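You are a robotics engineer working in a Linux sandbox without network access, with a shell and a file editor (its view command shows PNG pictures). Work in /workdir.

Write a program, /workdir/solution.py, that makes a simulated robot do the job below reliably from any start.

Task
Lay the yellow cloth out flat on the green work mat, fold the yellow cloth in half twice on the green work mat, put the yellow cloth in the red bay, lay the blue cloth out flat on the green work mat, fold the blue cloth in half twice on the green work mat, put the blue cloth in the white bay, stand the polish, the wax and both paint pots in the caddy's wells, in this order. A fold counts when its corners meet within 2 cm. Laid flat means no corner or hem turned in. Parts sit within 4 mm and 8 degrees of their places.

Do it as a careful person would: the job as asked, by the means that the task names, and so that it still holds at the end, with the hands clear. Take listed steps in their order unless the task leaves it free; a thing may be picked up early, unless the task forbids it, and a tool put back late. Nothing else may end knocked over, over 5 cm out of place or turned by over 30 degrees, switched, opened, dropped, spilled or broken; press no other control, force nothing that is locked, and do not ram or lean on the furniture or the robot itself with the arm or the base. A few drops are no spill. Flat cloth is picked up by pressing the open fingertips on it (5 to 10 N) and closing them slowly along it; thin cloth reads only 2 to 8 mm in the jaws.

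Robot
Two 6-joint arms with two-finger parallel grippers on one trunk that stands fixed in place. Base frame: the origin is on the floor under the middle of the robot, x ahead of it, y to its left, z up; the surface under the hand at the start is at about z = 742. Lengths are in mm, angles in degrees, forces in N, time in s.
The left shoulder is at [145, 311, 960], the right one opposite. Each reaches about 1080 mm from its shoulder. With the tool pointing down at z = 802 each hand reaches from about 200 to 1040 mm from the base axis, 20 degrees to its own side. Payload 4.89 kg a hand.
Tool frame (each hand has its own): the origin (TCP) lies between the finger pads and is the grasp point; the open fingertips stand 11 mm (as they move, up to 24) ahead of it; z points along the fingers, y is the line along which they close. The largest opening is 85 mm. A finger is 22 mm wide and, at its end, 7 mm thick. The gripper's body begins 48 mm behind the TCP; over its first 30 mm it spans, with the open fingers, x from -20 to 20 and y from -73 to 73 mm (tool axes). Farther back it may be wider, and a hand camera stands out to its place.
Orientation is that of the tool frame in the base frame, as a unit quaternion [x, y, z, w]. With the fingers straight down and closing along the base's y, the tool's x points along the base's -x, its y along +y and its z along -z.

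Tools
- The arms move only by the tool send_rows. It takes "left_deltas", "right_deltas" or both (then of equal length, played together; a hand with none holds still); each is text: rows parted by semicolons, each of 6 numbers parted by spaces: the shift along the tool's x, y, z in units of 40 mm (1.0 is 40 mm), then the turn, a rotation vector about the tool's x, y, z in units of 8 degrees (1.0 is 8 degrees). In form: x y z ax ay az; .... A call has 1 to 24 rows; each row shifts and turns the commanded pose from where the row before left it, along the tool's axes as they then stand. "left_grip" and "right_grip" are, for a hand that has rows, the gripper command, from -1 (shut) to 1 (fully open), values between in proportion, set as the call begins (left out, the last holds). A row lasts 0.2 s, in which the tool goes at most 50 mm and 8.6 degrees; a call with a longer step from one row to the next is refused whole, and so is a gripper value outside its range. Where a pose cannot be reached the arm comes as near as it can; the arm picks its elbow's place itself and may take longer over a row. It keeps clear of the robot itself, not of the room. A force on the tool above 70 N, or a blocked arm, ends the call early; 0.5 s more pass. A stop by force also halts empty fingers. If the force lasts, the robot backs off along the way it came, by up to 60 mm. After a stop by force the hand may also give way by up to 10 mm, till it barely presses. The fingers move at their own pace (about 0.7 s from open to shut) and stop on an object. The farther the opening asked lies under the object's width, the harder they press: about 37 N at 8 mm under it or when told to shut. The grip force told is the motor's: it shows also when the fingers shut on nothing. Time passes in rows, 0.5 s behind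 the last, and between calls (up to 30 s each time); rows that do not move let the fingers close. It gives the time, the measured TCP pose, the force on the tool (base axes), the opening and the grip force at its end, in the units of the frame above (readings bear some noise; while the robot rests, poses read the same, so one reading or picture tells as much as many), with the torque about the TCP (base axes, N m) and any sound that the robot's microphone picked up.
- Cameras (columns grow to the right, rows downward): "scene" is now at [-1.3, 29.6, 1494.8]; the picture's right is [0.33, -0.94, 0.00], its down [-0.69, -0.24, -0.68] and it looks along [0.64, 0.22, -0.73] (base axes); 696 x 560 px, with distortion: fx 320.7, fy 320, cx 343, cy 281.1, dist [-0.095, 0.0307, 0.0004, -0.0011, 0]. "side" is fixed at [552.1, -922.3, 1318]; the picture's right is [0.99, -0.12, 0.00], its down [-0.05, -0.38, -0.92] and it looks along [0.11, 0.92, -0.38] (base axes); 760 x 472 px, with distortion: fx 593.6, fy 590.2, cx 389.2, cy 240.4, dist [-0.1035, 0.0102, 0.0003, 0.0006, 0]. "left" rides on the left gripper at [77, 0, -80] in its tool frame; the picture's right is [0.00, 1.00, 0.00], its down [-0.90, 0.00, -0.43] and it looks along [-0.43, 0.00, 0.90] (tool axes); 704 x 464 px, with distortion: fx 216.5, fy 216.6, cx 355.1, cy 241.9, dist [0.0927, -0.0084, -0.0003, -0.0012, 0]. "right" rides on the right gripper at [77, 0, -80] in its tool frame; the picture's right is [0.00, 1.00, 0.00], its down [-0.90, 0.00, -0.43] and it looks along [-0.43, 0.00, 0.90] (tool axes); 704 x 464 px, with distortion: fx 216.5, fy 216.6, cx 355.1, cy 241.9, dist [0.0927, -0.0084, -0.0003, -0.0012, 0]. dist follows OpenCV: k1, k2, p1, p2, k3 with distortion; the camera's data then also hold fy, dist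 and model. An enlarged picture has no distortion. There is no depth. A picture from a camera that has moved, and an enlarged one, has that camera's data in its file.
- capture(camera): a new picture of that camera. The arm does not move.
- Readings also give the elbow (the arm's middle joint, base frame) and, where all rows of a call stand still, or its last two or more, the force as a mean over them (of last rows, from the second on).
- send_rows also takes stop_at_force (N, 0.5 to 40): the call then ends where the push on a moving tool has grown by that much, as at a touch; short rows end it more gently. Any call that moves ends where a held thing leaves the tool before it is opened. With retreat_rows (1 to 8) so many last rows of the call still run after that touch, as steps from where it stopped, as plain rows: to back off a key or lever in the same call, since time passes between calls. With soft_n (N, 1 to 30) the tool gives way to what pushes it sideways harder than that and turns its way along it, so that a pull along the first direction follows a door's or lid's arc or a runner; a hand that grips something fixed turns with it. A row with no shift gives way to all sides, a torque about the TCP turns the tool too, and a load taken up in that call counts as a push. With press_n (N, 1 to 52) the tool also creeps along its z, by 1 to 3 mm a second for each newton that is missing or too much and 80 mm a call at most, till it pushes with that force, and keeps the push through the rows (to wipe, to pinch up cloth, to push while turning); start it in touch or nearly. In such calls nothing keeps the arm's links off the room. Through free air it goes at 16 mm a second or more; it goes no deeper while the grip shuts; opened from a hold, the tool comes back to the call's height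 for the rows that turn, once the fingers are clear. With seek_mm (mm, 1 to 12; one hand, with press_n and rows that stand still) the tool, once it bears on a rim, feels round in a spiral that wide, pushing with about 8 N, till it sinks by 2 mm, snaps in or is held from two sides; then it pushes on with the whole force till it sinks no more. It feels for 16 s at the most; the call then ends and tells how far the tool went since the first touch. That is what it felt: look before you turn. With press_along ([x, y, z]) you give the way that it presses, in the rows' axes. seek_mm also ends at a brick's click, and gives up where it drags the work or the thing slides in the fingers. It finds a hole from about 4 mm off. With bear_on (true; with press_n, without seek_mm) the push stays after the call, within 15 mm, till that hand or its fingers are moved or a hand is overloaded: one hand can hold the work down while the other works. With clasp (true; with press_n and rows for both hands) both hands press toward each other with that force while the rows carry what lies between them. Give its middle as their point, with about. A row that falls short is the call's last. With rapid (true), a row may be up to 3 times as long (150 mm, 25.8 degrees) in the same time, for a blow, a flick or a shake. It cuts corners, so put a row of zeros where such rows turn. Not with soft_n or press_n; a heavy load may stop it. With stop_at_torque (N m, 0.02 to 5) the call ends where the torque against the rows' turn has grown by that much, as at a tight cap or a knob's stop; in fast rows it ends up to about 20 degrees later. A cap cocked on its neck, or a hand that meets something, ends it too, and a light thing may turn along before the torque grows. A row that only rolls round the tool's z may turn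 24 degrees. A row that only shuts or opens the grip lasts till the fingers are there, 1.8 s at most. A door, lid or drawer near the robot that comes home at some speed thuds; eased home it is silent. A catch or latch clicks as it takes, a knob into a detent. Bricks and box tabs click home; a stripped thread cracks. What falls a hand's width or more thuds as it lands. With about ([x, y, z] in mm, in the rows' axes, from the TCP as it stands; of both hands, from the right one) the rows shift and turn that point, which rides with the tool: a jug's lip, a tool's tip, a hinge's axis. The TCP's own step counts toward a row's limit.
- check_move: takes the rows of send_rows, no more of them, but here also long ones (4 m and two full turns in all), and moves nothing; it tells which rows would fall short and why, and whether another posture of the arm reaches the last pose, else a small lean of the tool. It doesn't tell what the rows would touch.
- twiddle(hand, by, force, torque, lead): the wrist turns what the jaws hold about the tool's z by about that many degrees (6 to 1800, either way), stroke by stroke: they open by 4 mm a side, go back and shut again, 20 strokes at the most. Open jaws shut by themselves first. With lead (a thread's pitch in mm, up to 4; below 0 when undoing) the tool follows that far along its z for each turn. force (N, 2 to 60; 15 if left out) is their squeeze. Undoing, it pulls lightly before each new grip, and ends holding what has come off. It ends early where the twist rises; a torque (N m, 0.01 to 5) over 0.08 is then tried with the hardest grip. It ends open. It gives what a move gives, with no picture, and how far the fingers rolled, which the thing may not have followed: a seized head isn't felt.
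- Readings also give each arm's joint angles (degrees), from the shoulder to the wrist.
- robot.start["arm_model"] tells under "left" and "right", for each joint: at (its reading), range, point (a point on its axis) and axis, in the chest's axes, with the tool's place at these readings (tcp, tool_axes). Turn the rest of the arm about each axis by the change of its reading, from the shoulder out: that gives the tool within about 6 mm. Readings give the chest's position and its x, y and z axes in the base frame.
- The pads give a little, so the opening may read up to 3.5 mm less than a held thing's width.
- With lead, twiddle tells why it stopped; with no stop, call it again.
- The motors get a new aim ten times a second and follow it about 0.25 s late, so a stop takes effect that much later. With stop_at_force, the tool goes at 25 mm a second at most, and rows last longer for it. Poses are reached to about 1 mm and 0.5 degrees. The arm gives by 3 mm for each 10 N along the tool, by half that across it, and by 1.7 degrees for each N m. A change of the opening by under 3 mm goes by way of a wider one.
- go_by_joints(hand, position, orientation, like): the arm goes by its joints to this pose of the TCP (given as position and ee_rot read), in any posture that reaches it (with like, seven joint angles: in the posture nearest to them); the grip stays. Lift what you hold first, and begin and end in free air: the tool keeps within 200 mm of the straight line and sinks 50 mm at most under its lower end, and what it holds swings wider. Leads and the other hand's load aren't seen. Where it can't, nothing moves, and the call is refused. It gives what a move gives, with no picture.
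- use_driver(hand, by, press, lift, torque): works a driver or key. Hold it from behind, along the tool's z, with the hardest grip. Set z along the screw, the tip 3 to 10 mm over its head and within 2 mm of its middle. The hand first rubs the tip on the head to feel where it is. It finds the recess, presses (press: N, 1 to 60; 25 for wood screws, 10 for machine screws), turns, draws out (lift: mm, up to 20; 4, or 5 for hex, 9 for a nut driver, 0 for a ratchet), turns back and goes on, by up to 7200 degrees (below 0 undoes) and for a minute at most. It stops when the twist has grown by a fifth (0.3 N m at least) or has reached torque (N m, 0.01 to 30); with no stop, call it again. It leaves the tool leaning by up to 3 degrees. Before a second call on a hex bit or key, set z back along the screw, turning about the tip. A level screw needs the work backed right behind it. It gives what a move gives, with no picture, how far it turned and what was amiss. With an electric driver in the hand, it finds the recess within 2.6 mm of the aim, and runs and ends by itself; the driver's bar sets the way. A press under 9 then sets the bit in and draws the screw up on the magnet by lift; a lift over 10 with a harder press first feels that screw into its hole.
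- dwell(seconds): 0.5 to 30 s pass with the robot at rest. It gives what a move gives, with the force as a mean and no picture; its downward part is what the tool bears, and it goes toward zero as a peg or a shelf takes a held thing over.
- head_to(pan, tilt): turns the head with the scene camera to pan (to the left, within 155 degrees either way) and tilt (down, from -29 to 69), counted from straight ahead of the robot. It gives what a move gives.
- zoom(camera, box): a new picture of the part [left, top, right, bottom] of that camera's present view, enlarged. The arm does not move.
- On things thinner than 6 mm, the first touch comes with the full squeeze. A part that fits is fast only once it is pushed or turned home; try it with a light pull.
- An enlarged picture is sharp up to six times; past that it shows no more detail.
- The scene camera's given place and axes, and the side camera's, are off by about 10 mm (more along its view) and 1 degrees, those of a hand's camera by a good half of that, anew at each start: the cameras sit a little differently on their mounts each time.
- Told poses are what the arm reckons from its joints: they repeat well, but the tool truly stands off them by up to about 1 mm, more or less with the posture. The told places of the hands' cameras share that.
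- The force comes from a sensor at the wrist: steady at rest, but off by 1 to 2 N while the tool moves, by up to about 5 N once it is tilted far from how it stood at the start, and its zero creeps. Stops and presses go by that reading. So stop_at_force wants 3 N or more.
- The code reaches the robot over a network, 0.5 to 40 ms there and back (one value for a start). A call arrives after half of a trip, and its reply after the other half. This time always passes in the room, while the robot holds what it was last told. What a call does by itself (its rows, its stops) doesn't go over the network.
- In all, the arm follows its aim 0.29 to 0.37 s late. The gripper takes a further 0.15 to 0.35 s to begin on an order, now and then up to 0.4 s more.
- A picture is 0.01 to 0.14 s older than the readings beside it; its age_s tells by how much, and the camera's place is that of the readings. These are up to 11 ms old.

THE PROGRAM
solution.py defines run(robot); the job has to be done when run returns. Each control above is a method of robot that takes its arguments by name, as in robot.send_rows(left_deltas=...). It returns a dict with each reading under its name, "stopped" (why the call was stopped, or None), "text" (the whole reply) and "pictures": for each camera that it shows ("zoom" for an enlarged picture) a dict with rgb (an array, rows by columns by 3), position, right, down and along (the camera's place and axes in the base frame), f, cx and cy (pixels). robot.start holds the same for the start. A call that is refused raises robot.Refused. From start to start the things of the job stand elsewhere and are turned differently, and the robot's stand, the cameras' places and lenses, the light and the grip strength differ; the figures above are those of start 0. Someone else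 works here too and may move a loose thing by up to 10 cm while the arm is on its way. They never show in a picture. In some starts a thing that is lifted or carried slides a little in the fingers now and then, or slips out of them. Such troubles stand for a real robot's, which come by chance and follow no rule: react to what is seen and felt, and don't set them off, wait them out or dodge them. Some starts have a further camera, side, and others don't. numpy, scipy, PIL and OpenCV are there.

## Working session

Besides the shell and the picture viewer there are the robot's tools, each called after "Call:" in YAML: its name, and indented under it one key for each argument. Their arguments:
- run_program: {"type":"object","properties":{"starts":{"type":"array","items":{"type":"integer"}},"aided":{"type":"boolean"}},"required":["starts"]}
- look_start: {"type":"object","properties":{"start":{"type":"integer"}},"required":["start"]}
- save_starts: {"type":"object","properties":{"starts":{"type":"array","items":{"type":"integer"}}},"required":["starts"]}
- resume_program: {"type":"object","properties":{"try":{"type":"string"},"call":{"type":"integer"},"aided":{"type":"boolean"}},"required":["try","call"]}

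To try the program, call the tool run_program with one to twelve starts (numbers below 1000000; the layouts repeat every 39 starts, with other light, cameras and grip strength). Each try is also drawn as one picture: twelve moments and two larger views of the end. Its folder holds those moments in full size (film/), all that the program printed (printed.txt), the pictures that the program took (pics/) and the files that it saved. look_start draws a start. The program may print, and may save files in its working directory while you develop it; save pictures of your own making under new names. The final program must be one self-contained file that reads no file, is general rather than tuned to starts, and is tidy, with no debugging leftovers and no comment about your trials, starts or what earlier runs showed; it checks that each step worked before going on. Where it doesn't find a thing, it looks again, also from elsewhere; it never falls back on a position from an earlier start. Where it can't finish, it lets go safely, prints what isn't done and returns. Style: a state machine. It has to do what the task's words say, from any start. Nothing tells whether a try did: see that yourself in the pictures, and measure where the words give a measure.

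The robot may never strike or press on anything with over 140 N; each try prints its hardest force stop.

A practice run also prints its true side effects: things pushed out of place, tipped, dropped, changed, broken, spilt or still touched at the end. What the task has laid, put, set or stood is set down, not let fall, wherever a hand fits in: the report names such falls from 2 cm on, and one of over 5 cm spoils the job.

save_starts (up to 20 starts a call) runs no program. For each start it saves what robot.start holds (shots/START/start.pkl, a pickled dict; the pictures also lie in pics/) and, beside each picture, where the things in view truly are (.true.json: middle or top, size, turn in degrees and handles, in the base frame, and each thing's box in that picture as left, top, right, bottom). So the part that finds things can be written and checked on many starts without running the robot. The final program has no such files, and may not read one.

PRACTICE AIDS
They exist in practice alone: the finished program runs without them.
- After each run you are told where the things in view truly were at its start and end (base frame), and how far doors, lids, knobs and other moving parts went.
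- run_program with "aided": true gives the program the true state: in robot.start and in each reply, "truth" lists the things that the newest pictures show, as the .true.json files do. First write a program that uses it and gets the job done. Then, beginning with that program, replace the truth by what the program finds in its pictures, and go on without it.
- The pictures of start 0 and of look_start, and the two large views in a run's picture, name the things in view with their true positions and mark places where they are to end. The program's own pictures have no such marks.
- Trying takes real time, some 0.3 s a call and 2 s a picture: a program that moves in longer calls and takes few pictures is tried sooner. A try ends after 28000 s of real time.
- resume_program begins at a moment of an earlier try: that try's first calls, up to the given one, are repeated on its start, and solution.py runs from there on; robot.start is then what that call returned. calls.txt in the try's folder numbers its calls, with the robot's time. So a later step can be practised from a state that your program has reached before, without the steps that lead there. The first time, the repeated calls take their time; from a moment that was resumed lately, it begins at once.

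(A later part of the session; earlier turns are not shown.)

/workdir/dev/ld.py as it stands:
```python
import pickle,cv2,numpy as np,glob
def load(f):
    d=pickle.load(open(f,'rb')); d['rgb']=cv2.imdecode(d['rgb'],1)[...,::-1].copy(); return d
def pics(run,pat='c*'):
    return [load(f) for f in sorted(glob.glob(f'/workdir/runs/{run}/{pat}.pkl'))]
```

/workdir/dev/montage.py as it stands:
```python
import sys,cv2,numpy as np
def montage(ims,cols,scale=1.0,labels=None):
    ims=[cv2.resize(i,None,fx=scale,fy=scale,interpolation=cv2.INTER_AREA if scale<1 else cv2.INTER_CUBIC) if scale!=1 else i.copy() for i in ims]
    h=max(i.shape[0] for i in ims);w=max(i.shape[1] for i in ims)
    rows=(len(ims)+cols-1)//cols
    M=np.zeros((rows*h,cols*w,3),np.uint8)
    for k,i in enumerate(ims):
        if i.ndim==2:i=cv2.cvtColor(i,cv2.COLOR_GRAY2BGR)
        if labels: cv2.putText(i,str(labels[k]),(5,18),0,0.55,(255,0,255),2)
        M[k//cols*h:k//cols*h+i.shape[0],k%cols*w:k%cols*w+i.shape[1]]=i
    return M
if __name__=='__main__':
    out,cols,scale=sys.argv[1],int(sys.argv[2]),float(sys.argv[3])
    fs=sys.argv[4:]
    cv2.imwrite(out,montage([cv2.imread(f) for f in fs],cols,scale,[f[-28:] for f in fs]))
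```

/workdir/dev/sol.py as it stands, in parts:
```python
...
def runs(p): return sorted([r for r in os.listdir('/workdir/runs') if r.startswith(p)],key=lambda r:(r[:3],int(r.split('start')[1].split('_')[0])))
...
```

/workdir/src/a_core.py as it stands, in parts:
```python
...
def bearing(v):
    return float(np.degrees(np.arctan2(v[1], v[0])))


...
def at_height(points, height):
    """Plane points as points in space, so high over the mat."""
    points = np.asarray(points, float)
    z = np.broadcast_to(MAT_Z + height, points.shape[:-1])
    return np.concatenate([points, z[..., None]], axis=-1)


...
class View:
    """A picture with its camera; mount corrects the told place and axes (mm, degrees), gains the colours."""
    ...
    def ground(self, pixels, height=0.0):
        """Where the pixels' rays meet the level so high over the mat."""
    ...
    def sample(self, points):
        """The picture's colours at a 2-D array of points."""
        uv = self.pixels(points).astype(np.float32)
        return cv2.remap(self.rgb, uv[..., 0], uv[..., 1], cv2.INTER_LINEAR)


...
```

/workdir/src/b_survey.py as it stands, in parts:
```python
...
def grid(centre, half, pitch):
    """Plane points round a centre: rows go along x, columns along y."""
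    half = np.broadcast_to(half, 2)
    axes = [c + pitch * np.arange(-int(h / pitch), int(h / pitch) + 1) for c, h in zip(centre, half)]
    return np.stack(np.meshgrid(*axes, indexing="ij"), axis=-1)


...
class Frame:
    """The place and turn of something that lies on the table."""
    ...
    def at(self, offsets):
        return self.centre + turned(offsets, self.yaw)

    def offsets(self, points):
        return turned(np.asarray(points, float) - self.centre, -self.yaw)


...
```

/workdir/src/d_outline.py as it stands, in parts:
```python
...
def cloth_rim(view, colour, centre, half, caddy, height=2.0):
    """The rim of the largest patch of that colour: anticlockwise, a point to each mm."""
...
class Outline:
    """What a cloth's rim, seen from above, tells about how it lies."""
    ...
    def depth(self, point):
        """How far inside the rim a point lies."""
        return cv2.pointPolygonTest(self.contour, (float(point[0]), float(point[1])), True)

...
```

```bash
cd /workdir && cat dev/layers.py; python3 dev/layers.py runs/093* | cut -c1-220; cat dev/dbg.py
```

```text
exec(open('/workdir/dev/sol.py').read())
import re
R=[]
for r in [r for p in sys.argv[1].split(',') for r in runs(p)]:
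    if not os.path.exists(f'/workdir/runs/{r}/state.pk'): continue
    st=pickle.load(open(f'/workdir/runs/{r}/state.pk','rb')); K=Frame(st[3],st[4]); row=None
    for l in open(f'/workdir/runs/{r}/log.txt'):
        m=re.search('strip|check_square >|check_bay >',l)
        if not m: continue
        c=int(l[1:].split()[0]); d=load(f'/workdir/runs/{r}/c{c:04d}_zoom.pkl'); col='blue' if 'blue' in d['tag'] else 'yellow'; C=np.array(d['truth'][col+' cloth']['own_corners'])
        if m[0]=='strip':
            o=np.argsort(-C[:,1]); L=sorted(o[:2],key=lambda i:C[i,2]); Rr=sorted(o[2:],key=lambda i:-C[i,2]); order=L+Rr
            row=dict(n=f'{r[:3]} {r[9:]:>4} {col[0]} c{c}',s=np.r_[(C[order[0]]-C[order[1]])[:2],(C[order[3]]-C[order[2]])[:2]]); R.append(row)
        elif row is not None:
            k='q' if 'square' in m[0] else 'b'; Q=C[order]; row[k]=(Q-Q[1])[[0,2,3],:2].ravel(); row[k+'m']=np.linalg.norm(Q[:,None]-Q,axis=-1).max(); row[k+'z']=Q[:,2]-742
f=lambda v:' '.join(f'{x:3.0f}'+(',' if i%2 else '') for i,x in enumerate(v))
print('strip LB-LT, RB-RT | square rel LT: LB, RT, RB | bay')
for r in R: print(r['n'],f(r['s']),'|',*((f(r['q']),round(r['qm'])) if 'q' in r else ()),'|',*((f(r['b']),round(r['bm']),'| d',f(r['b']-r['q'])) if 'b' in r else ()))
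for k in 'sqb':
    X=np.array([r[k] for r in R if k in r]); print(k,np.median(X,0),X.std(0))
strip LB-LT, RB-RT | square rel LT: LB, RT, RB | bay
s nan nan
q nan nan
b nan nan

import pickle, time
np.set_printoptions(suppress=True, precision=1, linewidth=200)
class Spy:
    """dev wrapper: counts calls, keeps truth, saves pictures"""
    def __init__(s, robot):
        SPY.append(s); s._r=robot; s.start=robot.start; s.Refused=robot.Refused; s.calls=0; s.truth={}; s.last=dict(robot.start); s.pots=[]
        s._note(robot.start,'start')
        if 'left_position' not in s.start:
            s.start=dict(s.dwell(seconds=0.5))
    def _note(s,rep,name):
        s.last.update(rep)
        T=rep.get('truth') or []
        for t in T: s.truth[t['name']]=t
        if T: s.pots=[t for t in T if t['name']=='paint pot'] or s.pots
        for c,p in (rep.get('pictures') or {}).items():
            d=dict(p); d['rgb']=cv2.imencode('.png',np.ascontiguousarray(p['rgb'][...,::-1]))[1]
            d['truth']=dict(s.truth); d['pots']=s.pots; d['tag']=getattr(s,'tag','') if 'tag' in s.__dict__ else ''
            d['readings']={k:v for k,v in s.last.items() if k.startswith(('left_','right_','time'))}
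            pickle.dump(d,open(f'c{s.calls:04d}_{c}.pkl','wb'))
    def __getattr__(s,n):
        f=getattr(s._r,n)
        def g(**kw):
            rep=f(**kw); s.calls+=1; s._note(rep,n)
            if n=='send_rows':
                o={k:v for k,v in kw.items() if 'deltas' not in k}
                for h in HANDS:
                    if h+'_deltas' in kw:
                        r=np.array([x.split() for x in kw[h+'_deltas'].split(';')],float)
                        print(s.calls,rep['time_s'],h[0],len(r),r[:,:3].sum(0)*40,o,'->',np.array(rep[h+'_position'])-[0,0,766],'F',rep[h+'_wrist_force'],'m',rep.get(h+'_mean force',[0,0,'-'])[2],'w',rep[h+'_width'],(rep['stopped'] or '')[:60],file=TRACE,flush=True)
                x=[l for l in rep['text'].split('\n') if l and not l.startswith(('left_','right_','chest','head','time','stops so')) and 'joints allow' not in l and 'as was asked' not in l]
                if x: DBG('      TEXT',x)
            return rep
        return g
    def st(s,h,tag=''):
        L=s.last; print(tag,'c',s.calls,'t',L['time_s'],h[0],L[h+'_position'],'F',L[h+'_wrist_force'],'w',L[h+'_width'])
    def cl(s,n='yellow cloth',tag=''):
        t=s.truth[n]; print('   ',tag,'c',s.calls,np.array(t['own_corners']).astype(int).tolist(),t['lies_open'],t['top_z']); return np.array(t['own_corners'])
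LOG=open('log.txt','w')
SPY=[]; TRACE=open('trace.txt','w')
def DBG(*a):
    s=SPY[0] if SPY else None
    print(f'[{s.calls} {s.last["time_s"]:.0f}s]' if s else '',*a,file=LOG,flush=True)
def TIPS(S,tag,hand='left',box=(280,205,430,345)):
    S.tag='t '+tag; S.zoom(camera=hand,box=list(box)); S.tag=''
def OC(S,col='yellow'):
    return np.array(S.truth[col+' cloth']['own_corners'])-[0,0,742]
def pairs(c):
    D=np.linalg.norm(c[:,None]-c,axis=-1); return np.array([D[0,1],D[1,2],D[2,3],D[3,0],D[0,2],D[1,3]]).round().astype(int)
def TRUE(C,tag):
    S=SPY[0]; TIPS(S,tag); TIPS(S,tag,'right')
    if C.colour+' cloth' in S.truth: c=OC(S,C.colour); DBG('  ',tag,[C.arms.width(h) for h in HANDS],pairs(c),'z',c[:,2])
def NOTE(J,last,nxt):
    S=SPY[0]; B=J.bench; n=last.__name__
    pickle.dump((B.eye.mount,B.mat.centre,B.mat.yaw,B.caddy.centre,B.caddy.yaw,[s.place for s in B.supplies]),open('state.pk' if J.cloths else 'state2.pk','wb')) if B.caddy else 0
    if nxt and J.cloths and J.cloth.outline and (n in('inspect','check_square') or last==nxt and n=='check_bay'):
        o=J.cloth.outline; t=S.truth.get(J.cloth.colour+' cloth')
        c=OC(S,J.cloth.colour) if t else None; big=o.open>.85 or n!='inspect'
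        DBG(J.cloth.colour[0].upper(),n,'>',nxt.__name__,f'{o.open:.2f}',*((o.sides.round(),o.gaps.round(),f'u{100*J.cloth.unevenness():.1f}') if big else ()),'T',*((t['lies_open'],'' if not big else np.linalg.norm(c[:,None,:2]-o.corners,axis=-1).min(0).round() if n=='inspect' else pairs(c).max()) if t else ()))
    t=S.truth.get('polishing caddy')
    if t:
        c=np.array(t['centre'][:2])
        if not CAD or norm(CAD[-1]-c)>2: CAD.append(c); len(CAD)>1 and DBG('   CADDY moved',c-CAD[-2],'in',n,'believed',B.caddy.centre-c)
    if n=='stow': DBG('stow',[s.stowed for s in B.supplies])
    return S.last['time_s']>TMAX or STOP(J,n,nxt and nxt.__name__)
CAD=[]
def STRIP(J,k):
    S=SPY[0]; C=J.cloth; K=J.bench.caddy; t=C.colour+' cloth' in S.truth
    DBG('   strip',K.offsets(k).ravel().round(),np.linalg.norm(np.diff(k,axis=0),axis=1).round(),C.outline.gaps[1:].round(),*(('T',np.sort(pairs(OC(S,C.colour)))[:2],np.c_[K.offsets(OC(S,C.colour)[:,:2]),OC(S,C.colour)[:,2]].round().ravel()) if t else ()))
TMAX=1100; STOP=lambda J,a,b:False
def IMB(C,G,k):
    A=C.arms; m={h:(tool_frame(A.pose(h))[1].T@A.readings[h+'_moment'])[0] for h in G}
    C.imb={h:round(100*(m[h]-C.imb[h])) for h in G} if k else m
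SLOW=False

PA=[5,26]
def REL(C):
    if C.colour+' cloth' not in SPY[0].truth: return ()
    c=OC(SPY[0],C.colour); return (c-[*c[0,:2],0]).round().astype(int)
numpy/_core/fromnumeric.py:3860: RuntimeWarning: Mean of empty slice.
  return _methods._mean(a, axis=axis, dtype=dtype,
numpy/_core/_methods.py:144: RuntimeWarning: invalid value encountered in scalar divide
  ret = ret.dtype.type(ret / rcount)
numpy/_core/_methods.py:222: RuntimeWarning: Degrees of freedom <= 0 for slice
  ret = _var(a, axis=axis, dtype=dtype, out=out, ddof=ddof,
numpy/_core/_methods.py:180: RuntimeWarning: invalid value encountered in divide
  arrmean = um.true_divide(arrmean, div, out=arrmean,
numpy/_core/_methods.py:214: RuntimeWarning: invalid value encountered in scalar divide
  ret = ret.dtype.type(ret / rcount)
```

```bash
cd /workdir && python3 dev/layers.py 093 2>/dev/null| cut -c1-200; cat /tmp/dg.py; python3 /tmp/dg.py 093 | cut -c1-220 | head -80
```

```text
strip LB-LT, RB-RT | square rel LT: LB, RT, RB | bay
093 1002 y c454  -2   2,  27  -8, |  -2   3, -25 -10,   0 -15, 27 |
093 1004 y c157  -2   6,  -3   7, |  -2   7,   4  14,   2   3, 16 |  -2   0,   5   9,   5 -14, 23 | d   0  -7,   1  -5,   3 -17,
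093 1004 b c356  -9 -27, -18  -7, | -10 -27,   1  -2, -17 -12, 29 |
093 1008 y c208   3  -2,  -3  -8, |   3  -3,   1   0,   1  -4, 15 |   1  -1,   1   1,  -2  -5, 14 | d  -2   2,   0   1,  -3  -1,
093 1008 b c348   1   6,  -6   4, |   1   6,   1   3,   0  -5, 13 |   1   1,   1   2,  15 -24, 30 | d   0  -5,   0  -1,  15 -19,
093 1012 y c177  -9  13,   3 -10, |  -8  14,  -2   6,   2   8, 16 | -11  11,  -5   5,  -2   4, 16 | d  -3  -3,  -3  -1,  -4  -4,
093 1013 y c192   0   9,  -3   8, |   0   8,   4   7,   5  -5, 18 |  -1   8,   2   5,   8 -14, 25 | d  -1   0,  -2  -2,   3  -9,
093 1013 b c324   0   6,  -1   7, |   0   6,   2   6,   4  -6, 13 |   0   4,  -1   3,   1 -18, 22 | d   0  -2,  -3  -3,  -3 -12,
093 1014 y c140 -11 -23,  -1  -8, | -12 -21,   0   1,   0   2, 27 |  -5  -3,   3   0,   3  -2, 9 | d   7  18,   3  -1,   3  -4,
093 1014 b c378  -3 -12,  -4  -6, |  -2  -7,  -1  -3,   1  -6, 8 |  -1  -5,  -8  -2,  -6  -5, 10 | d   1   2,  -7   1,  -7   1,
093 1018 y c241 -11 -16,  -4  -3, | -14 -13,   3  -2,   3  -5, 24 |  -3  -2,   3  -1,   4  -6, 16 | d  11  11,   0   1,   1  -1,
093 1018 b c375   2   5,  -2   8, |   1   5,   1   6,   0  -5, 13 |   0   3,   1   5,   7 -23, 29 | d  -1  -2,   0  -1,   7 -18,
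093 1023 y c309   0  -9,  -4 -15, |   1  -9,   1 -16,   2 -11, 16 |   1  -7,   0 -17,   3 -17, 18 | d   0   2,  -1  -1,   1  -6,
093 1023 y c446 -11 -20,  -3 -11, | -10 -22,   8 -11,  10 -10, 26 |
093 1026 y c373 -16 -11,  -1  -5, | -12  -7,   9  -5,   8  -4, 21 |  -5  -3,   7  -1,  10  -8, 16 | d   7   4,  -2   4,   2  -4,
093 1034 y c278  12   2,  -3   1, |  10   0,  15  -3,  12  -9, 15 |   7   0,  13  -4,   9 -18, 20 | d  -3   0,  -2  -1,  -3  -9,
093 1034 b c407  -1 -10,  -6  -7, |   0 -10,   2  -7,  -1 -10, 12 |  -2  -5,   3  -5,   2 -12, 14 | d  -2   5,   1   2,   3  -2,
093 1038 y c187  -1   0,  -2  -4, |  -1   0,   1   3,   0   1, 4 |  -1  -1,   1   1,   2  -5, 6 | d   0  -1,   0  -2,   2  -6,
093 1038 b c340   4   4,  -5   6, |   4   3,  -3   1,  -2  -5, 13 |   3   3,  -8  -3,  -6 -14, 21 | d  -1   0,  -5  -4,  -4  -9,
s [-1.  0. -3. -5.] [ 6.6 11.4  7.9  7.1]
q [-1.  0.  1.  0.  1. -5.] [ 6.2 11.   7.4  7.   5.7  5.5]
b [ -1.   -0.5   1.    0.5   3.  -13. ] [3.8 4.6 5.1 5.7 5.5 7.6]
exec(open('/workdir/dev/sol.py').read())
import re
ab=dict(spread='S',trail='T',smooth='sm',stretch='st',to_brink='br',to_home='ho',turn_out='TO',fold_once='FOLD',make_room='ROOM',draw_clear='dc',check_square='',check_bay='')
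for r in runs(sys.argv[1]):
    out=[];pc=None
    for l in open(f'/workdir/runs/{r}/log.txt'):
        m=re.search(r'\] ([YB]) inspect > (\w+) ([\d.]+)',l)
        if 'drawn' in l:
            w=l.split('drawn')[1].split()
            if int(w[1])>262: out.append(f'(dr{w[1]})')
        if '   stretch' in l: out.append('('+''.join(l.split('stretch')[1].split()[:2])+')')
        if not m: continue
        c=int(l[1:].split()[0]); col='blue' if m[1]=='B' else 'yellow'
        if col!=pc: out.append('\n  '+col); pc=col
        C=np.array(pickle.load(open(f'/workdir/runs/{r}/c{c:04d}_zoom.pkl','rb'))['truth'][col+' cloth']['own_corners']); a,b=norm(C[0]-C[2]),norm(C[1]-C[3])
        if max(a,b)>325: out.append(f'{a-350:.0f}/{b-350:.0f}{ab[m[2]]}' if min(a,b)>290 else ('[02]' if a>b else '[13]'))
    print(r[9:],' '.join(out))
54 
  yellow (dr278) [13] -19/-49S -11/-44sm 2/-37st (23) 2/-37st (23) -0/-41st (23) 1/-46S [02] (dr301) [02] [02] [02] [02] [02] [02] (dr300) [02]
1002 
  yellow [02] 2/-39sm 7/-54br [02] [02] -25/-20br -24/-40br -23/-44TO -32/-10br -30/-8TO [02] (dr299) [02] [02] (dr283) [02] -10/-44sm 8/-34st (31) 7/-27br 4/-32TO 6/-10ho 6/-12FOLD
1004 
  yellow (dr299) [02] [02] -19/-29sm 9/-4st (23) 12/0FOLD 
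  blue [02] [02] -8/-34sm 9/-11br 3/-20sm 8/-13br 5/-15TO 5/-1ho 5/-5FOLD [02] [02]
1008 
  yellow (dr299) [13] (10) [13] (10) -58/-24st (10) -41/-23S -2/-15sm 5/3FOLD 
  blue [02] [02] -17/-20sm 13/0FOLD
1012 
  yellow [02] 5/-42st (10) 5/-42st (10) 5/-42st (10) 5/-42S 7/-3FOLD 
  blue (dr301) (dr266) -34/-3br -31/-6TO 12/-54S
1013 
  yellow [02] 2/-54ho -2/-50st (31) 3/-10st (21) 7/-11st (23) 7/-11S 2/-18sm 11/-5FOLD 
  blue [02] (dr299) [02] [02] -17/-22sm 11/-2FOLD
1014 
  yellow -7/-27sm 14/-5FOLD 
  blue (dr296) [02] [02] (dr300) [02] (dr292) -12/-44sm 5/-16st (31) 5/-5st (10) 8/-5FOLD (dr298) [02] [02]
1018 
  yellow [02] [02] -2/-32sm 12/-18br 9/-22br 11/-21br 7/-29TO -10/-4br -9/-7br -10/-21TO -7/4ho -5/1st (20) 8/3FOLD 
  blue [02] [02] -0/-21sm 13/0FOLD (dr297)
1023 
  yellow [02] (dr300) [02] [02] [02] [02] [02] [02] -8/-15sm 12/-8FOLD [02] [02] 1/-52sm 9/-17st (31) 9/-6FOLD
1026 
  yellow -8/-17sm -2/-14st (20) -5/-12br -8/-13TO (dr264) (dr299) [02] [02] [02] 4/-25sm 12/-10st (23) 14/-15FOLD -10/-34st (23) 5/-19st (10) 10/-13FOLD 
  blue (dr300) [02] [02]
1034 
  yellow [02] (dr299) [02] (dr278) [02] -8/-26sm 12/-11st (20) 12/0FOLD -2/-18st (10) 7/-7st (23) 11/-0FOLD -6/-24S 1/-15sm 13/6FOLD 
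  blue [02] (dr299) [02] [02] 4/-24sm 11/-4st (31) 12/2FOLD
1038 
  yellow (dr281) -11/-29sm 7/-2br 4/-8TO 8/10ho 7/9FOLD 
  blue -15/-43S -14/-26sm 9/-3FOLD
```

```bash
cd /workdir && cat dev/sq2.py; cat dev/sol.py; for r in runs/093*; do echo $r; grep -E "held|strip|check_bay >" $r/log.txt | cut -c1-200; done
```

```text
exec(open('/workdir/dev/sol.py').read())
import re
# sq2.py runs cols scale [regex]: rectified squares, far side up
ims=[];lab=[]; sc=float(sys.argv[3])
for r in [r for p in sys.argv[1].split(',') for r in ([p] if os.path.isdir('/workdir/runs/'+p) else runs(p))]:
    if not os.path.exists(f'/workdir/runs/{r}/state.pk'): continue
    st=pickle.load(open(f'/workdir/runs/{r}/state.pk','rb')); K=Frame(st[3],st[4])
    for l in open(f'/workdir/runs/{r}/log.txt'):
        if re.search(sys.argv[4] if len(sys.argv)>4 else 'check_square > put|check_bay >',l):
            c=int(l[1:].split()[0]); d=load(f'/workdir/runs/{r}/c{c:04d}_zoom.pkl'); col='blue' if 'blue' in d['tag'] else 'yellow'; t=d['truth'].get(col+' cloth'); v=View(d,st[0])
            rim=cloth_rim(v,col,v.ground(v.size/2),200,K,8); g=grid((rim.max(0)+rim.min(0))/2,85,1/sc); im=np.clip(v.sample(at_height(g,8))[...,::-1],0,255).astype(np.uint8).copy()
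            for i,q in enumerate(t['own_corners'] if t else []):
                q=v.ground(v.pixels(np.array(q,float)),8); cv2.circle(im,(int(round((q[1]-g[0,0,1])*sc)),int(round((q[0]-g[0,0,0])*sc))),2,(255,0,255),1)
            ims.append(im); lab.append(f"{r[9:]} c{c} {l.split()[-1]}")
cv2.imwrite('/tmp/m.png',montage(ims,int(sys.argv[2]),1,lab))
import glob,sys
sys.path.insert(0,'/workdir/dev')
exec(''.join(open(f).read() for f in sorted(glob.glob('/workdir/src/*.py'))))
from ld import *
from montage import montage
import os,pickle,json,time
np.set_printoptions(suppress=True, precision=1, linewidth=200)
def runs(p): return sorted([r for r in os.listdir('/workdir/runs') if r.startswith(p)],key=lambda r:(r[:3],int(r.split('start')[1].split('_')[0])))
def truth0(n):
    T={};pots=[]
    for f in glob.glob(f'/workdir/shots/{n%39}/pics/*.true.json'):
        J=json.load(open(f)); J=J if isinstance(J,list) else J.get('things',J)
        for t in J:
            T[t['name']]=t
            if t['name']=='paint pot' and t['centre'] not in [p['centre'] for p in pots]: pots.append(t)
    T['pots']=pots
    return T
def draw_outline(view,colour,centre,half=230,truth=None,scale=1.0,height=2.0):
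    g=grid(centre,half,1/scale); im=np.clip(view.sample(at_height(g,height))[...,::-1],0,255).astype(np.uint8).copy()
    P=lambda q:(int(round((q[1]-g[0,0,1])*scale)),int(round((q[0]-g[0,0,0])*scale)))
    rim=cloth_rim(view,colour,centre,half+60,Frame(np.add(truth['green work mat']['top'][:2],CADDY_OFFSET)),height); o=None
    if rim is not None:
        o=Outline(rim)
        for v in o.vertices:
            cv2.line(im,P(v.place-3*v.inward),P(v.place-12*v.inward),(0,0,255),1)
            cv2.putText(im,f'{v.corner*9.9:.0f}',P(v.place-20*v.inward+[4,-5]),0,.4,(255,255,255),1)
    if truth:
        for c in truth[colour+' cloth']['own_corners']: cv2.circle(im,P(c),4,(255,0,255),1)
    return im,o
runs/093_start1002
[454 916s]    strip [116.  64. 122. 308.  -4. 313.] [244. 126.] [7. 3. 2.] T [ 3 30] [119. 305.   8. 117. 307.   7. 114.  63.  11.  87.  71.  20.]
runs/093_start1004
[157 293s]    strip [124.  62. 128. 314.  -2. 315.] [252. 130.] [6. 5. 1.] T [7 8] [120.  58.  17. 117.  65.  16. 123. 312.   1. 125. 306.   5.]
[186 348s]    held 2.0
[193 366s] Y check_bay > check_bay 0.26 [122. 139. 130. 128.] [5. 7. 4. 7.] u4.0 T 0.26 23
[356 710s]    strip [122.  69. 118. 319.  -8. 314.] [250. 126.] [5. 6. 8.] T [26 28] [ 99.  59.   6. 117.  66.  23. 114. 316.   1. 105. 289.   0.]
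runs/093_start1008
[208 398s]    strip [ 77.  64.  80. 311. -46. 316.] [247. 127.] [3. 1. 1.] T [ 8 16] [ 74.  61.  21.  77.  69.  34.  77. 312.   8.  80. 310.   1.]
[238 456s]    held 2.0
[245 471s] Y check_bay > check_bay 0.24 [118. 127. 128. 121.] [3. 2. 4. 2.] u3.6 T 0.26 14
[348 674s]    strip [ 81.  61.  79. 315. -48. 314.] [253. 126.] [3. 1. 0.] T [ 7 10] [ 80. 316.   1.  73.  67.  20.  79.  63.  27.  79. 310.   4.]
[378 732s]    held 2.3
[385 748s] B check_bay > check_bay 0.26 [119. 137. 137. 124.] [ 2.  4. 14.  0.] u3.5 T 0.26 30
runs/093_start1012
[177 304s]    strip [ 73.  63.  71. 321. -53. 317.] [258. 125.] [2. 8. 3.] T [11 16] [ 63. 321.   1.  72. 308.   1.  76.  64.  22.  73.  74.  24.]
[208 368s]    held 2.3
[215 382s] Y check_bay > check_bay 0.26 [120. 136. 124. 128.] [2. 1. 6. 1.] u3.5 T 0.26 16
runs/093_start1013
[192 359s]    strip [ 77.  55.  84. 311. -46. 313.] [256. 130.] [1. 4. 2.] T [11 12] [ 78.  58.  31.  79. 303.   7.  79. 312.   1.  75.  66.  22.]
[223 424s]    held 3.2
[230 439s] Y check_bay > check_bay 0.25 [114. 126. 136. 125.] [1. 8. 6. 5.] u4.1 T 0.26 25
[324 629s]    strip [ 79.  58.  81. 314. -46. 312.] [257. 127.] [3. 2. 0.] T [6 8] [ 80. 315.   1.  74.  67.  20.  75.  60.  24.  80. 309.   3.]
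[353 686s]    held 2.4
[360 702s] B check_bay > check_bay 0.25 [118. 130. 130. 120.] [0. 2. 3. 3.] u4.1 T 0.26 22
runs/093_start1014
[140 265s]    strip [ 79.  64.  79. 317. -49. 313.] [253. 128.] [5. 5. 4.] T [17 26] [ 78.  61.  15.  67. 291.   0.  78. 314.   1.  79.  69.  30.]
[170 330s]    held 2.8
[177 345s] Y check_bay > check_bay 0.25 [120. 128. 130. 130.] [2. 3. 2. 4.] u3.9 T 0.25 9
[378 770s]    strip [ 78.  60.  82. 315. -48. 310.] [255. 129.] [9. 2. 1.] T [10 15] [ 74.  62.  19.  78.  68.  26.  80. 313.   9.  77. 301.   1.]
[408 836s]    held 1.9
[415 852s] B check_bay > check_bay 0.24 [120. 132. 125. 106.] [8. 4. 1. 2.] u4.4 T 0.24 10
runs/093_start1018
[241 470s]    strip [ 78.  65.  81. 315. -45. 315.] [250. 126.] [4. 3. 1.] T [ 9 19] [ 79. 314.   1.  68. 297.   0.  76.  64.  13.  80.  67.  21.]
[271 527s]    held 2.7
[278 543s] Y check_bay > check_bay 0.25 [117. 127. 128. 127.] [2. 4. 2. 2.] u3.7 T 0.25 16
[375 740s]    strip [ 83.  59.  81. 316. -44. 314.] [257. 125.] [4. 2. 0.] T [ 7 10] [ 80. 316.   1.  77.  68.  21.  79.  60.  26.  78. 310.   5.]
[405 797s]    held 2.3
[412 812s] B check_bay > check_bay 0.25 [119. 136. 137. 124.] [ 3.  5. 13.  3.] u6.3 T 0.25 29
[460 926s]       TEXT ['stopped in row 3 (left hand): the held thing left the tool; the commanded pose is now the measured one']
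[460 926s] SETBACK spread stopped in row 3 (left hand): the held thing left the tool; the commanded pose is now the  (array([661., 429.,  27., -89.,  -0.,  -0.]), 0.8) (array([677., 181.,  26., 122., 
runs/093_start1023
[309 608s]    strip [ 77.  61.  82. 319. -46. 313.] [258. 127.] [5. 1. 1.] T [13 16] [ 79. 316.  11.  80.  77.  24.  76.  62.  20.  79. 307.   1.]
[341 674s]    held 1.9
[348 688s] Y check_bay > check_bay 0.25 [112. 138. 124. 121.] [4. 5. 2. 1.] u6.8 T 0.25 18
[446 893s]    strip [ 75.  62.  81. 315. -47. 312.] [253. 129.] [7. 3. 3.] T [17 26] [ 77. 311.  13.  80.  73.  28.  77.  62.  16.  66. 291.   0.]
runs/093_start1026
[373 748s]    strip [124.  64. 127. 319.  -3. 320.] [255. 130.] [4. 4. 1.] T [ 8 20] [121.  64.  22. 105. 304.   8. 121. 315.  11. 122.  69.  28.]
[401 805s]    held 2.0
[408 822s] Y check_bay > check_bay 0.25 [112. 129. 131. 126.] [4. 4. 3. 2.] u4.7 T 0.25 16
runs/093_start1034
[69 118s]       TEXT ['stopped in row 7 (left hand): the held thing left the tool; the commanded pose is now the measured one']
[69 118s] SETBACK trail stopped in row 7 (left hand): the held thing left the tool; the commanded pose is now the  (array([599., 216.,  81.,  51.,  -9.,  -8.]), 0.0) (array([ 430., -224.,  200.,   50.
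[278 532s]    strip [ 81.  68.  80. 320. -46. 317.] [252. 126.] [1. 2. 2.] T [ 4 12] [ 78. 317.   6.  78.  70.  26.  81.  69.  28.  66. 315.   7.]
[306 593s]    held 2.9
[313 609s] Y check_bay > check_bay 0.25 [118. 130. 129. 122.] [0. 2. 4. 2.] u4.3 T 0.26 20
[407 806s]    strip [ 80.  63.  84. 311. -47. 317.] [248. 131.] [5. 2. 3.] T [10 21] [ 81. 311.   4.  80. 301.   1.  67.  59.  13.  73.  66.  32.]
[436 866s]    held 2.4
[443 882s] B check_bay > check_bay 0.25 [122. 124. 127. 132.] [4. 2. 4. 3.] u3.8 T 0.26 14
runs/093_start1038
[187 348s]    strip [122.  62. 127. 313.  -3. 314.] [251. 130.] [0. 2. 1.] T [ 5 17] [126. 311.   6. 123.  65.  32. 121.  61.  16. 125. 311.   1.]
[215 408s]    held 2.9
[222 426s] Y check_bay > check_bay 0.24 [118. 121. 127. 133.] [9. 1. 3. 2.] u4.2 T 0.25 6
[340 674s]    strip [126.  59. 126. 312.   2. 315.] [253. 124.] [3. 1. 1.] T [ 7 10] [125.  62.  28. 125. 308.   5. 129. 312.   1. 120.  68.  22.]
[369 735s]    held 2.1
[376 750s] B check_bay > check_bay 0.26 [122. 129. 131. 129.] [1. 4. 2. 6.] u3.3 T 0.26 21
runs/093_start54
```

```bash
cd /workdir && python3 dev/sq2.py 093 4 2.2 'check_bay >'
```

```text
(no output)
```

View /tmp/m.png

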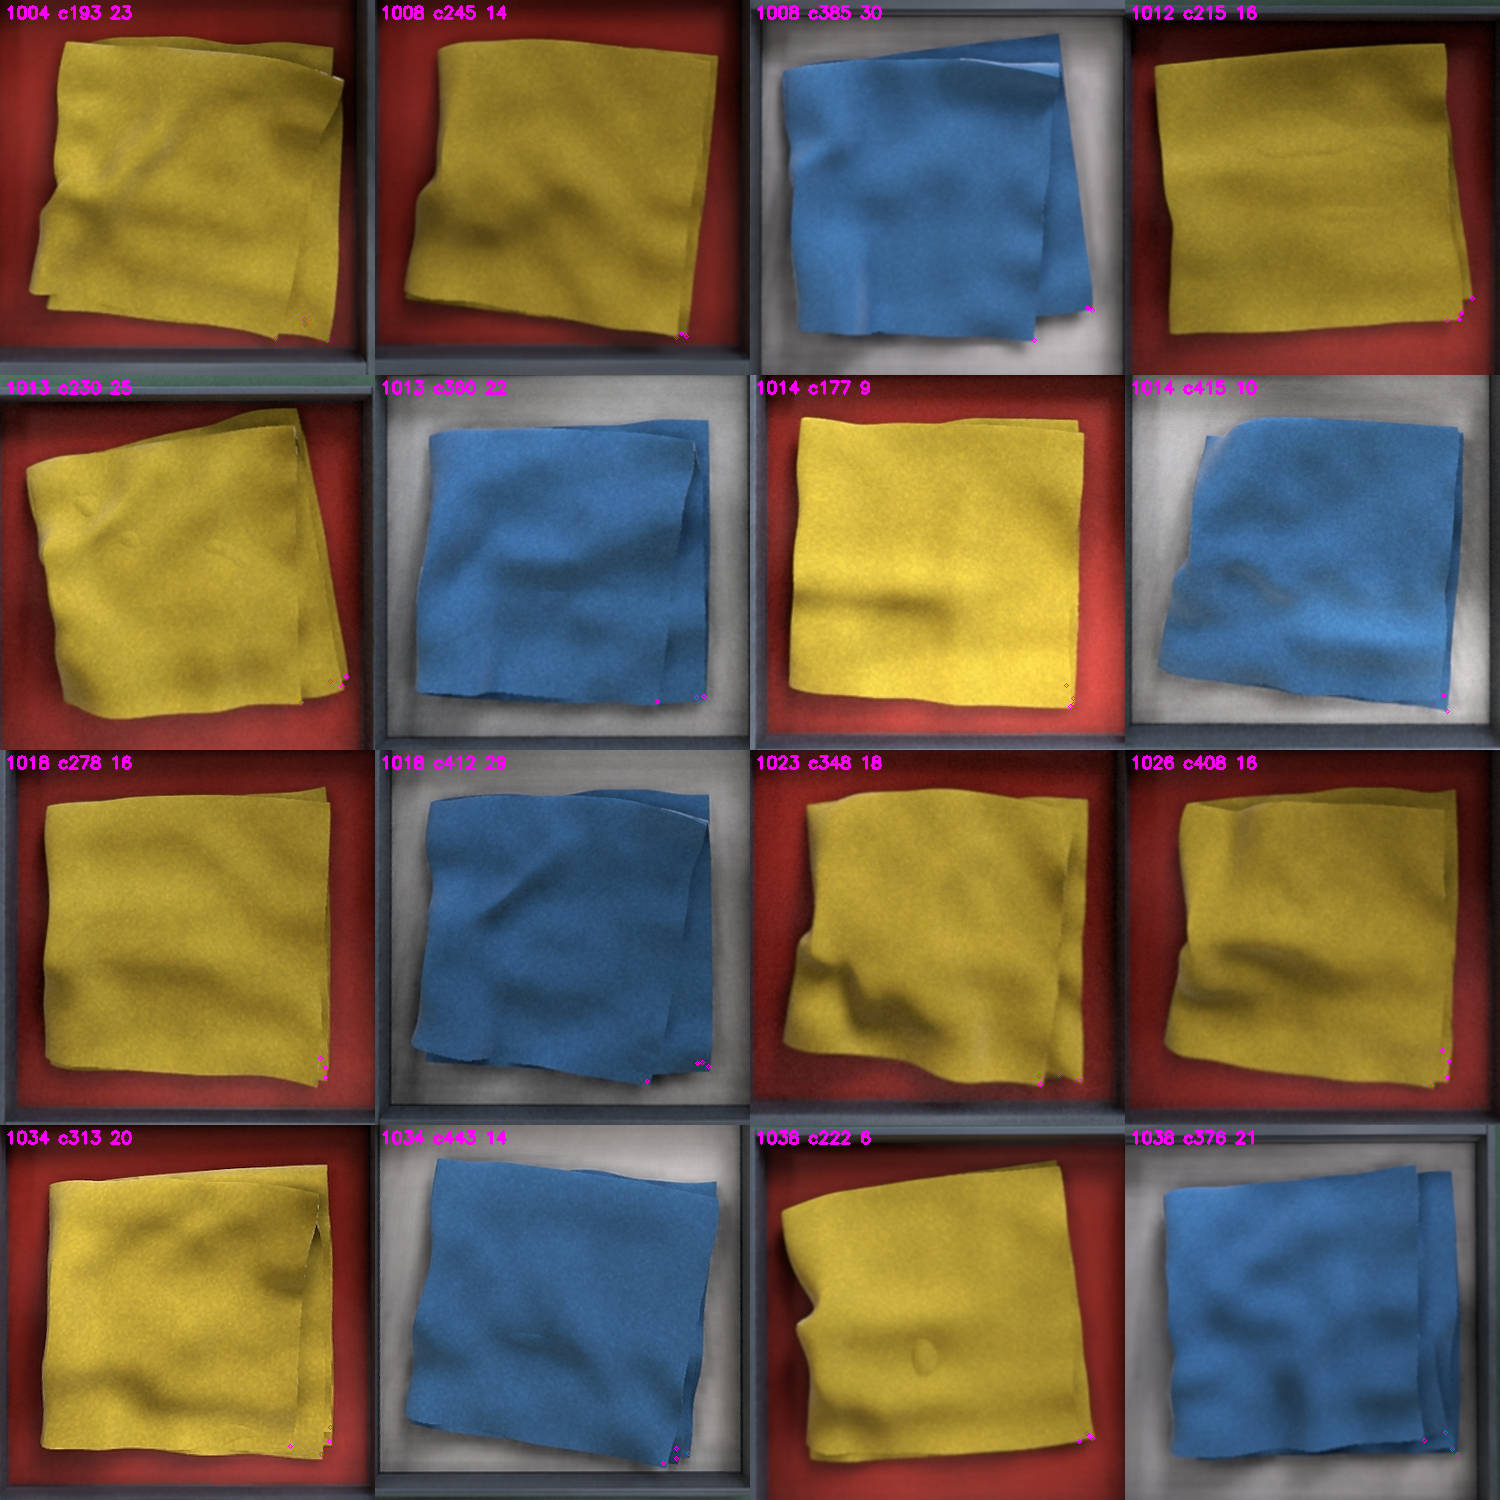

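```bash
cd /workdir && cat > /tmp/hem.py <<'EOF'
exec(open('/workdir/dev/sol.py').read())
import re
def top_hem(view, outline, dbg=False):
    frame = Frame(outline.corners[2], bearing(outline.corners[2] - outline.corners[3]))
    points = grid([-33, -24], (26, 24), 0.5)
    best = []
    for slope in np.linspace(-0.24, 0.24, 25):
        pts = frame.at(points + slope * points[..., :1] * [0, 1])
        level = np.log(view.sample(at_height(pts, 10)).sum(axis=-1) + 10)
        edge = gaussian_filter1d(level, 1.0, axis=1, order=1) - gaussian_filter1d(level, 3.5, axis=1, order=1)
        inside = np.array([[outline.depth(p) for p in row] for row in pts[::17]]).min(axis=0) > 3
        best.append(np.abs(np.median(edge, axis=0)) * inside)
    best = np.array(best)
    return points[0, :, 1], best
import matplotlib; matplotlib.use('Agg'); import matplotlib.pyplot as plt
rows=[]
for r in [r for p in sys.argv[1].split(',') for r in runs(p)]:
    if not os.path.exists(f'/workdir/runs/{r}/state.pk'): continue
    st=pickle.load(open(f'/workdir/runs/{r}/state.pk','rb')); K=Frame(st[3],st[4])
    for l in open(f'/workdir/runs/{r}/log.txt'):
        if re.search(sys.argv[2],l):
            c=int(l[1:].split()[0]); d=load(f'/workdir/runs/{r}/c{c:04d}_zoom.pkl'); col='blue' if 'blue' in d['tag'] else 'yellow'; t=d['truth'].get(col+' cloth'); v=View(d,st[0])
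            o=Outline(cloth_rim(v,col,v.ground(v.size/2),200,K,10)); y,b=top_hem(v,o); m=b.max(0)
            C=np.array(t['own_corners']); f=Frame(o.corners[2], bearing(o.corners[2]-o.corners[3])); T=f.offsets(C[np.argsort(-C[:,2]),:2])
            pk=[i for i in range(len(m)) if m[i]==m[max(i-6,0):i+7].max() and m[i]>0.0025]
            print(r[9:],c,l.split()[-1],'true',T.round().astype(int).tolist(),'noise',round(1000*np.median(m[:30]),1),'peaks',[(float(y[i]),round(1000*float(m[i]),1)) for i in pk])
EOF
python3 /tmp/hem.py 093 'check_bay >' 2>&1 | tail -20; grep -n "def grid" -A8 src/*.py
```

```text
Traceback (most recent call last):
  File "/tmp/hem.py", line 15, in <module>
    import matplotlib; matplotlib.use('Agg'); import matplotlib.pyplot as plt
    ^^^^^^^^^^^^^^^^^
ModuleNotFoundError: No module named 'matplotlib'
src/b_survey.py:24:def grid(centre, half, pitch):
src/b_survey.py-25-    """Plane points round a centre: rows go along x, columns along y."""
src/b_survey.py-26-    half = np.broadcast_to(half, 2)
src/b_survey.py-27-    axes = [c + pitch * np.arange(-int(h / pitch), int(h / pitch) + 1) for c, h in zip(centre, half)]
src/b_survey.py-28-    return np.stack(np.meshgrid(*axes, indexing="ij"), axis=-1)
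src/b_survey.py-29-
src/b_survey.py-30-
src/b_survey.py-31-def largest_patch(mask):
src/b_survey.py-32-    count, labels, stats, _ = cv2.connectedComponentsWithStats(mask.astype(np.uint8))
```

```bash
cd /workdir && sed -i '/matplotlib/d' /tmp/hem.py; python3 /tmp/hem.py 093 'check_bay >' 2>&1 | tail -20; python3 /tmp/hem.py 093 'check_square >' 2>&1 | tail -20
```

```text
1004 193 23 true [[-2, -2], [-1, -25], [-6, -12], [-8, -12]] noise 2.9 peaks [(-43.0, 4.4), (-38.5, 4.0), (-34.0, 4.1), (-23.0, 20.1), (-13.0, 5.4)]
1008 245 14 true [[-3, -5], [0, 2], [-1, 0], [0, 0]] noise 3.0 peaks [(-47.5, 4.7), (-39.5, 5.2), (-26.0, 3.1), (-16.0, 3.2), (-12.0, 4.6), (-3.0, 22.8)]
1008 385 30 true [[-11, 0], [-1, -28], [-13, -2], [-12, -1]] noise 1.2 peaks [(-37.0, 3.3), (-29.5, 2.9)]
1012 215 16 true [[-2, -6], [1, -7], [-7, 1], [3, -11]] noise 3.2 peaks [(-47.5, 5.1), (-42.5, 4.8), (-34.5, 4.0), (-30.0, 3.5), (-23.5, 4.8), (-14.5, 4.3), (-7.5, 9.4)]
1013 230 25 true [[-3, -23], [-5, -3], [-8, -8], [-7, 0]] noise 3.6 peaks [(-34.5, 5.8), (-23.0, 16.3), (-6.5, 13.0)]
1013 360 22 true [[-1, -22], [-3, -1], [-2, -4], [-2, 0]] noise 3.7 peaks [(-43.5, 4.3), (-37.0, 5.6), (-32.5, 5.6), (-20.5, 16.6), (-12.5, 7.8), (-5.5, 9.8)]
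1014 177 9 true [[1, -1], [-2, 1], [1, 1], [-7, -2]] noise 2.9 peaks [(-47.5, 6.2), (-39.5, 4.6), (-33.5, 4.5), (-24.5, 4.3), (-20.0, 3.7), (-14.0, 4.2), (-3.0, 6.1)]
1014 415 10 true [[-3, -5], [-5, -2], [2, 1], [2, -4]] noise 4.0 peaks [(-47.0, 5.2), (-38.0, 6.4), (-25.0, 4.0), (-16.0, 6.1), (-4.0, 15.3)]
1018 278 16 true [[1, -5], [0, 0], [-3, 1], [-6, -1]] noise 3.5 peaks [(-41.5, 5.3), (-34.0, 5.2), (-23.5, 4.5), (-16.5, 5.9), (-11.0, 5.6), (-4.0, 9.4)]
1018 412 29 true [[-5, -28], [-11, 0], [-12, -5], [-12, -2]] noise 0.0 peaks [(-36.0, 5.6), (-27.5, 3.5)]
1023 348 18 true [[-2, -1], [2, -18], [-1, -18], [-1, -8]] noise 3.5 peaks [(-47.5, 7.6), (-39.0, 4.1), (-33.0, 3.8), (-25.0, 4.5), (-15.5, 24.9), (-1.0, 5.8)]
1026 408 16 true [[1, -6], [-2, 1], [-9, 2], [-14, -2]] noise 3.5 peaks [(-47.0, 4.0), (-38.0, 4.7), (-30.5, 5.0), (-23.5, 3.7), (-14.5, 3.8), (-8.0, 7.3), (-4.0, 8.1)]
1034 313 20 true [[-10, 1], [-3, 1], [-2, -17], [3, -3]] noise 3.9 peaks [(-38.5, 5.0), (-28.0, 6.5), (-16.0, 37.8), (-6.5, 7.8), (-2.5, 5.8)]
1034 443 14 true [[-1, -9], [-5, 3], [-6, -3], [-1, -2]] noise 3.8 peaks [(-46.0, 5.7), (-39.5, 5.0), (-32.0, 6.3), (-27.0, 4.4), (-20.0, 4.4), (-5.5, 31.6)]
1038 222 6 true [[0, -5], [0, 1], [-1, 0], [-2, -1]] noise 2.2 peaks [(-43.0, 3.0), (-36.5, 2.9), (-26.0, 3.0), (-22.5, 3.3), (-18.5, 3.5), (-7.0, 4.9), (-2.5, 4.6)]
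1038 376 21 true [[-7, -16], [-8, -5], [0, -3], [3, 0]] noise 2.5 peaks [(-47.5, 3.8), (-40.5, 4.0), (-35.0, 2.9), (-28.5, 4.8), (-15.5, 23.5), (-4.0, 39.1)]
1002 467 27 true [[-5, -18], [-31, -14], [-8, 0], [-6, -3]] noise 3.7 peaks [(-47.5, 4.0), (-40.5, 5.3), (-35.5, 4.7), (-31.0, 4.6), (-19.5, 7.8), (-11.0, 18.8)]
1004 170 16 true [[0, -2], [-2, -13], [-6, -9], [-4, -16]] noise 2.8 peaks [(-44.0, 3.8), (-38.0, 3.7), (-27.5, 3.2), (-13.0, 8.9), (-4.5, 6.9)]
1004 369 29 true [[-20, -10], [-2, 1], [-4, 3], [-13, -24]] noise 3.0 peaks [(-47.0, 3.6), (-42.5, 4.4), (-33.0, 4.1), (-28.0, 4.0), (-24.0, 3.7), (-19.0, 4.5), (-12.5, 13.1), (-7.0, 9.3), (-1.0, 8.5)]
1008 221 15 true [[-4, -3], [-4, 1], [-5, 1], [-2, -1]] noise 3.2 peaks [(-47.0, 3.7), (-37.5, 5.4), (-31.5, 3.8), (-18.0, 3.1), (-11.0, 6.6), (-4.0, 13.4)]
1008 361 13 true [[0, -10], [1, -2], [0, -5], [1, 1]] noise 2.1 peaks [(-45.0, 2.7), (-41.5, 2.7), (-26.5, 3.4), (-11.5, 20.6), (-5.0, 12.1)]
1012 191 16 true [[1, -6], [-3, -8], [0, -14], [-9, 0]] noise 2.9 peaks [(-46.0, 4.2), (-38.5, 3.4), (-31.5, 3.6), (-26.0, 3.8), (-19.5, 4.3), (-15.0, 6.2), (-9.0, 8.2)]
1013 205 18 true [[-3, -14], [-4, -2], [-8, -9], [-8, -1]] noise 3.4 peaks [(-47.0, 4.3), (-43.0, 3.4), (-33.0, 5.0), (-25.0, 4.4), (-16.5, 23.2), (-4.0, 9.9)]
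1013 337 13 true [[-1, -12], [-4, -1], [-5, -7], [-6, -1]] noise 3.1 peaks [(-47.0, 4.5), (-41.0, 4.8), (-32.0, 4.0), (-28.0, 4.8), (-22.5, 4.9), (-12.0, 14.0), (-4.0, 7.9)]
1014 153 27 true [[-1, 1], [-1, 0], [-1, -1], [-11, -22]] noise 2.1 peaks [(-46.5, 2.9), (-40.0, 2.9), (-31.0, 2.8), (-24.5, 3.3), (-4.5, 7.2)]
1014 391 8 true [[-2, -5], [-4, -2], [-3, 1], [-5, -6]] noise 3.1 peaks [(-46.5, 3.9), (-38.0, 4.2), (-34.5, 4.4), (-26.0, 5.1), (-19.0, 4.2), (-7.0, 11.0)]
1018 254 24 true [[-1, -5], [-1, -2], [-4, 0], [-17, -14]] noise 3.0 peaks [(-47.5, 5.8), (-41.0, 4.9), (-32.5, 3.7), (-28.0, 4.0), (-23.0, 4.0), (-16.0, 3.7), (-3.5, 11.0)]
1018 388 13 true [[-5, -12], [-4, -1], [-5, -7], [-4, -2]] noise 3.3 peaks [(-47.5, 4.4), (-40.0, 5.3), (-31.5, 4.4), (-26.0, 4.6), (-10.0, 16.6), (-4.5, 7.8)]
1023 323 16 true [[-5, -1], [-3, -12], [-4, -17], [-4, -10]] noise 2.8 peaks [(-47.5, 5.1), (-41.0, 3.3), (-34.0, 3.4), (-21.0, 5.2), (-10.5, 26.3), (-4.0, 12.1)]
1023 460 26 true [[-15, -3], [-5, -13], [-7, -14], [-25, -25]] noise 0.0 peaks [(-16.0, 25.0)]
1026 386 21 true [[-3, -5], [-2, -6], [-23, -9], [-11, -2]] noise 3.2 peaks [(-47.5, 4.5), (-36.0, 4.1), (-26.5, 3.6), (-20.0, 3.7), (-12.0, 3.3), (-6.5, 7.1)]
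1034 291 15 true [[-14, -2], [-2, -10], [1, -4], [-4, -1]] noise 4.1 peaks [(-38.5, 5.7), (-35.0, 5.8), (-27.0, 5.8), (-21.0, 5.0), (-8.5, 26.2)]
1034 420 12 true [[-3, -8], [-3, 2], [0, -5], [-2, -8]] noise 3.2 peaks [(-44.0, 4.3), (-29.5, 4.5), (-26.0, 4.1), (-19.5, 5.0), (-6.0, 32.6)]
1038 200 4 true [[-2, -1], [-1, 1], [-2, -2], [-3, -2]] noise 2.5 peaks [(-47.5, 4.4), (-39.0, 3.8), (-35.5, 2.9), (-29.5, 2.7), (-23.0, 2.6), (-17.5, 2.8), (-6.0, 6.9)]
1038 353 13 true [[0, -8], [-1, -2], [2, -3], [5, 1]] noise 2.5 peaks [(-47.5, 3.2), (-43.0, 3.6), (-38.0, 3.3), (-33.0, 3.7), (-27.0, 2.9), (-12.0, 26.5), (-3.0, 21.9)]
```

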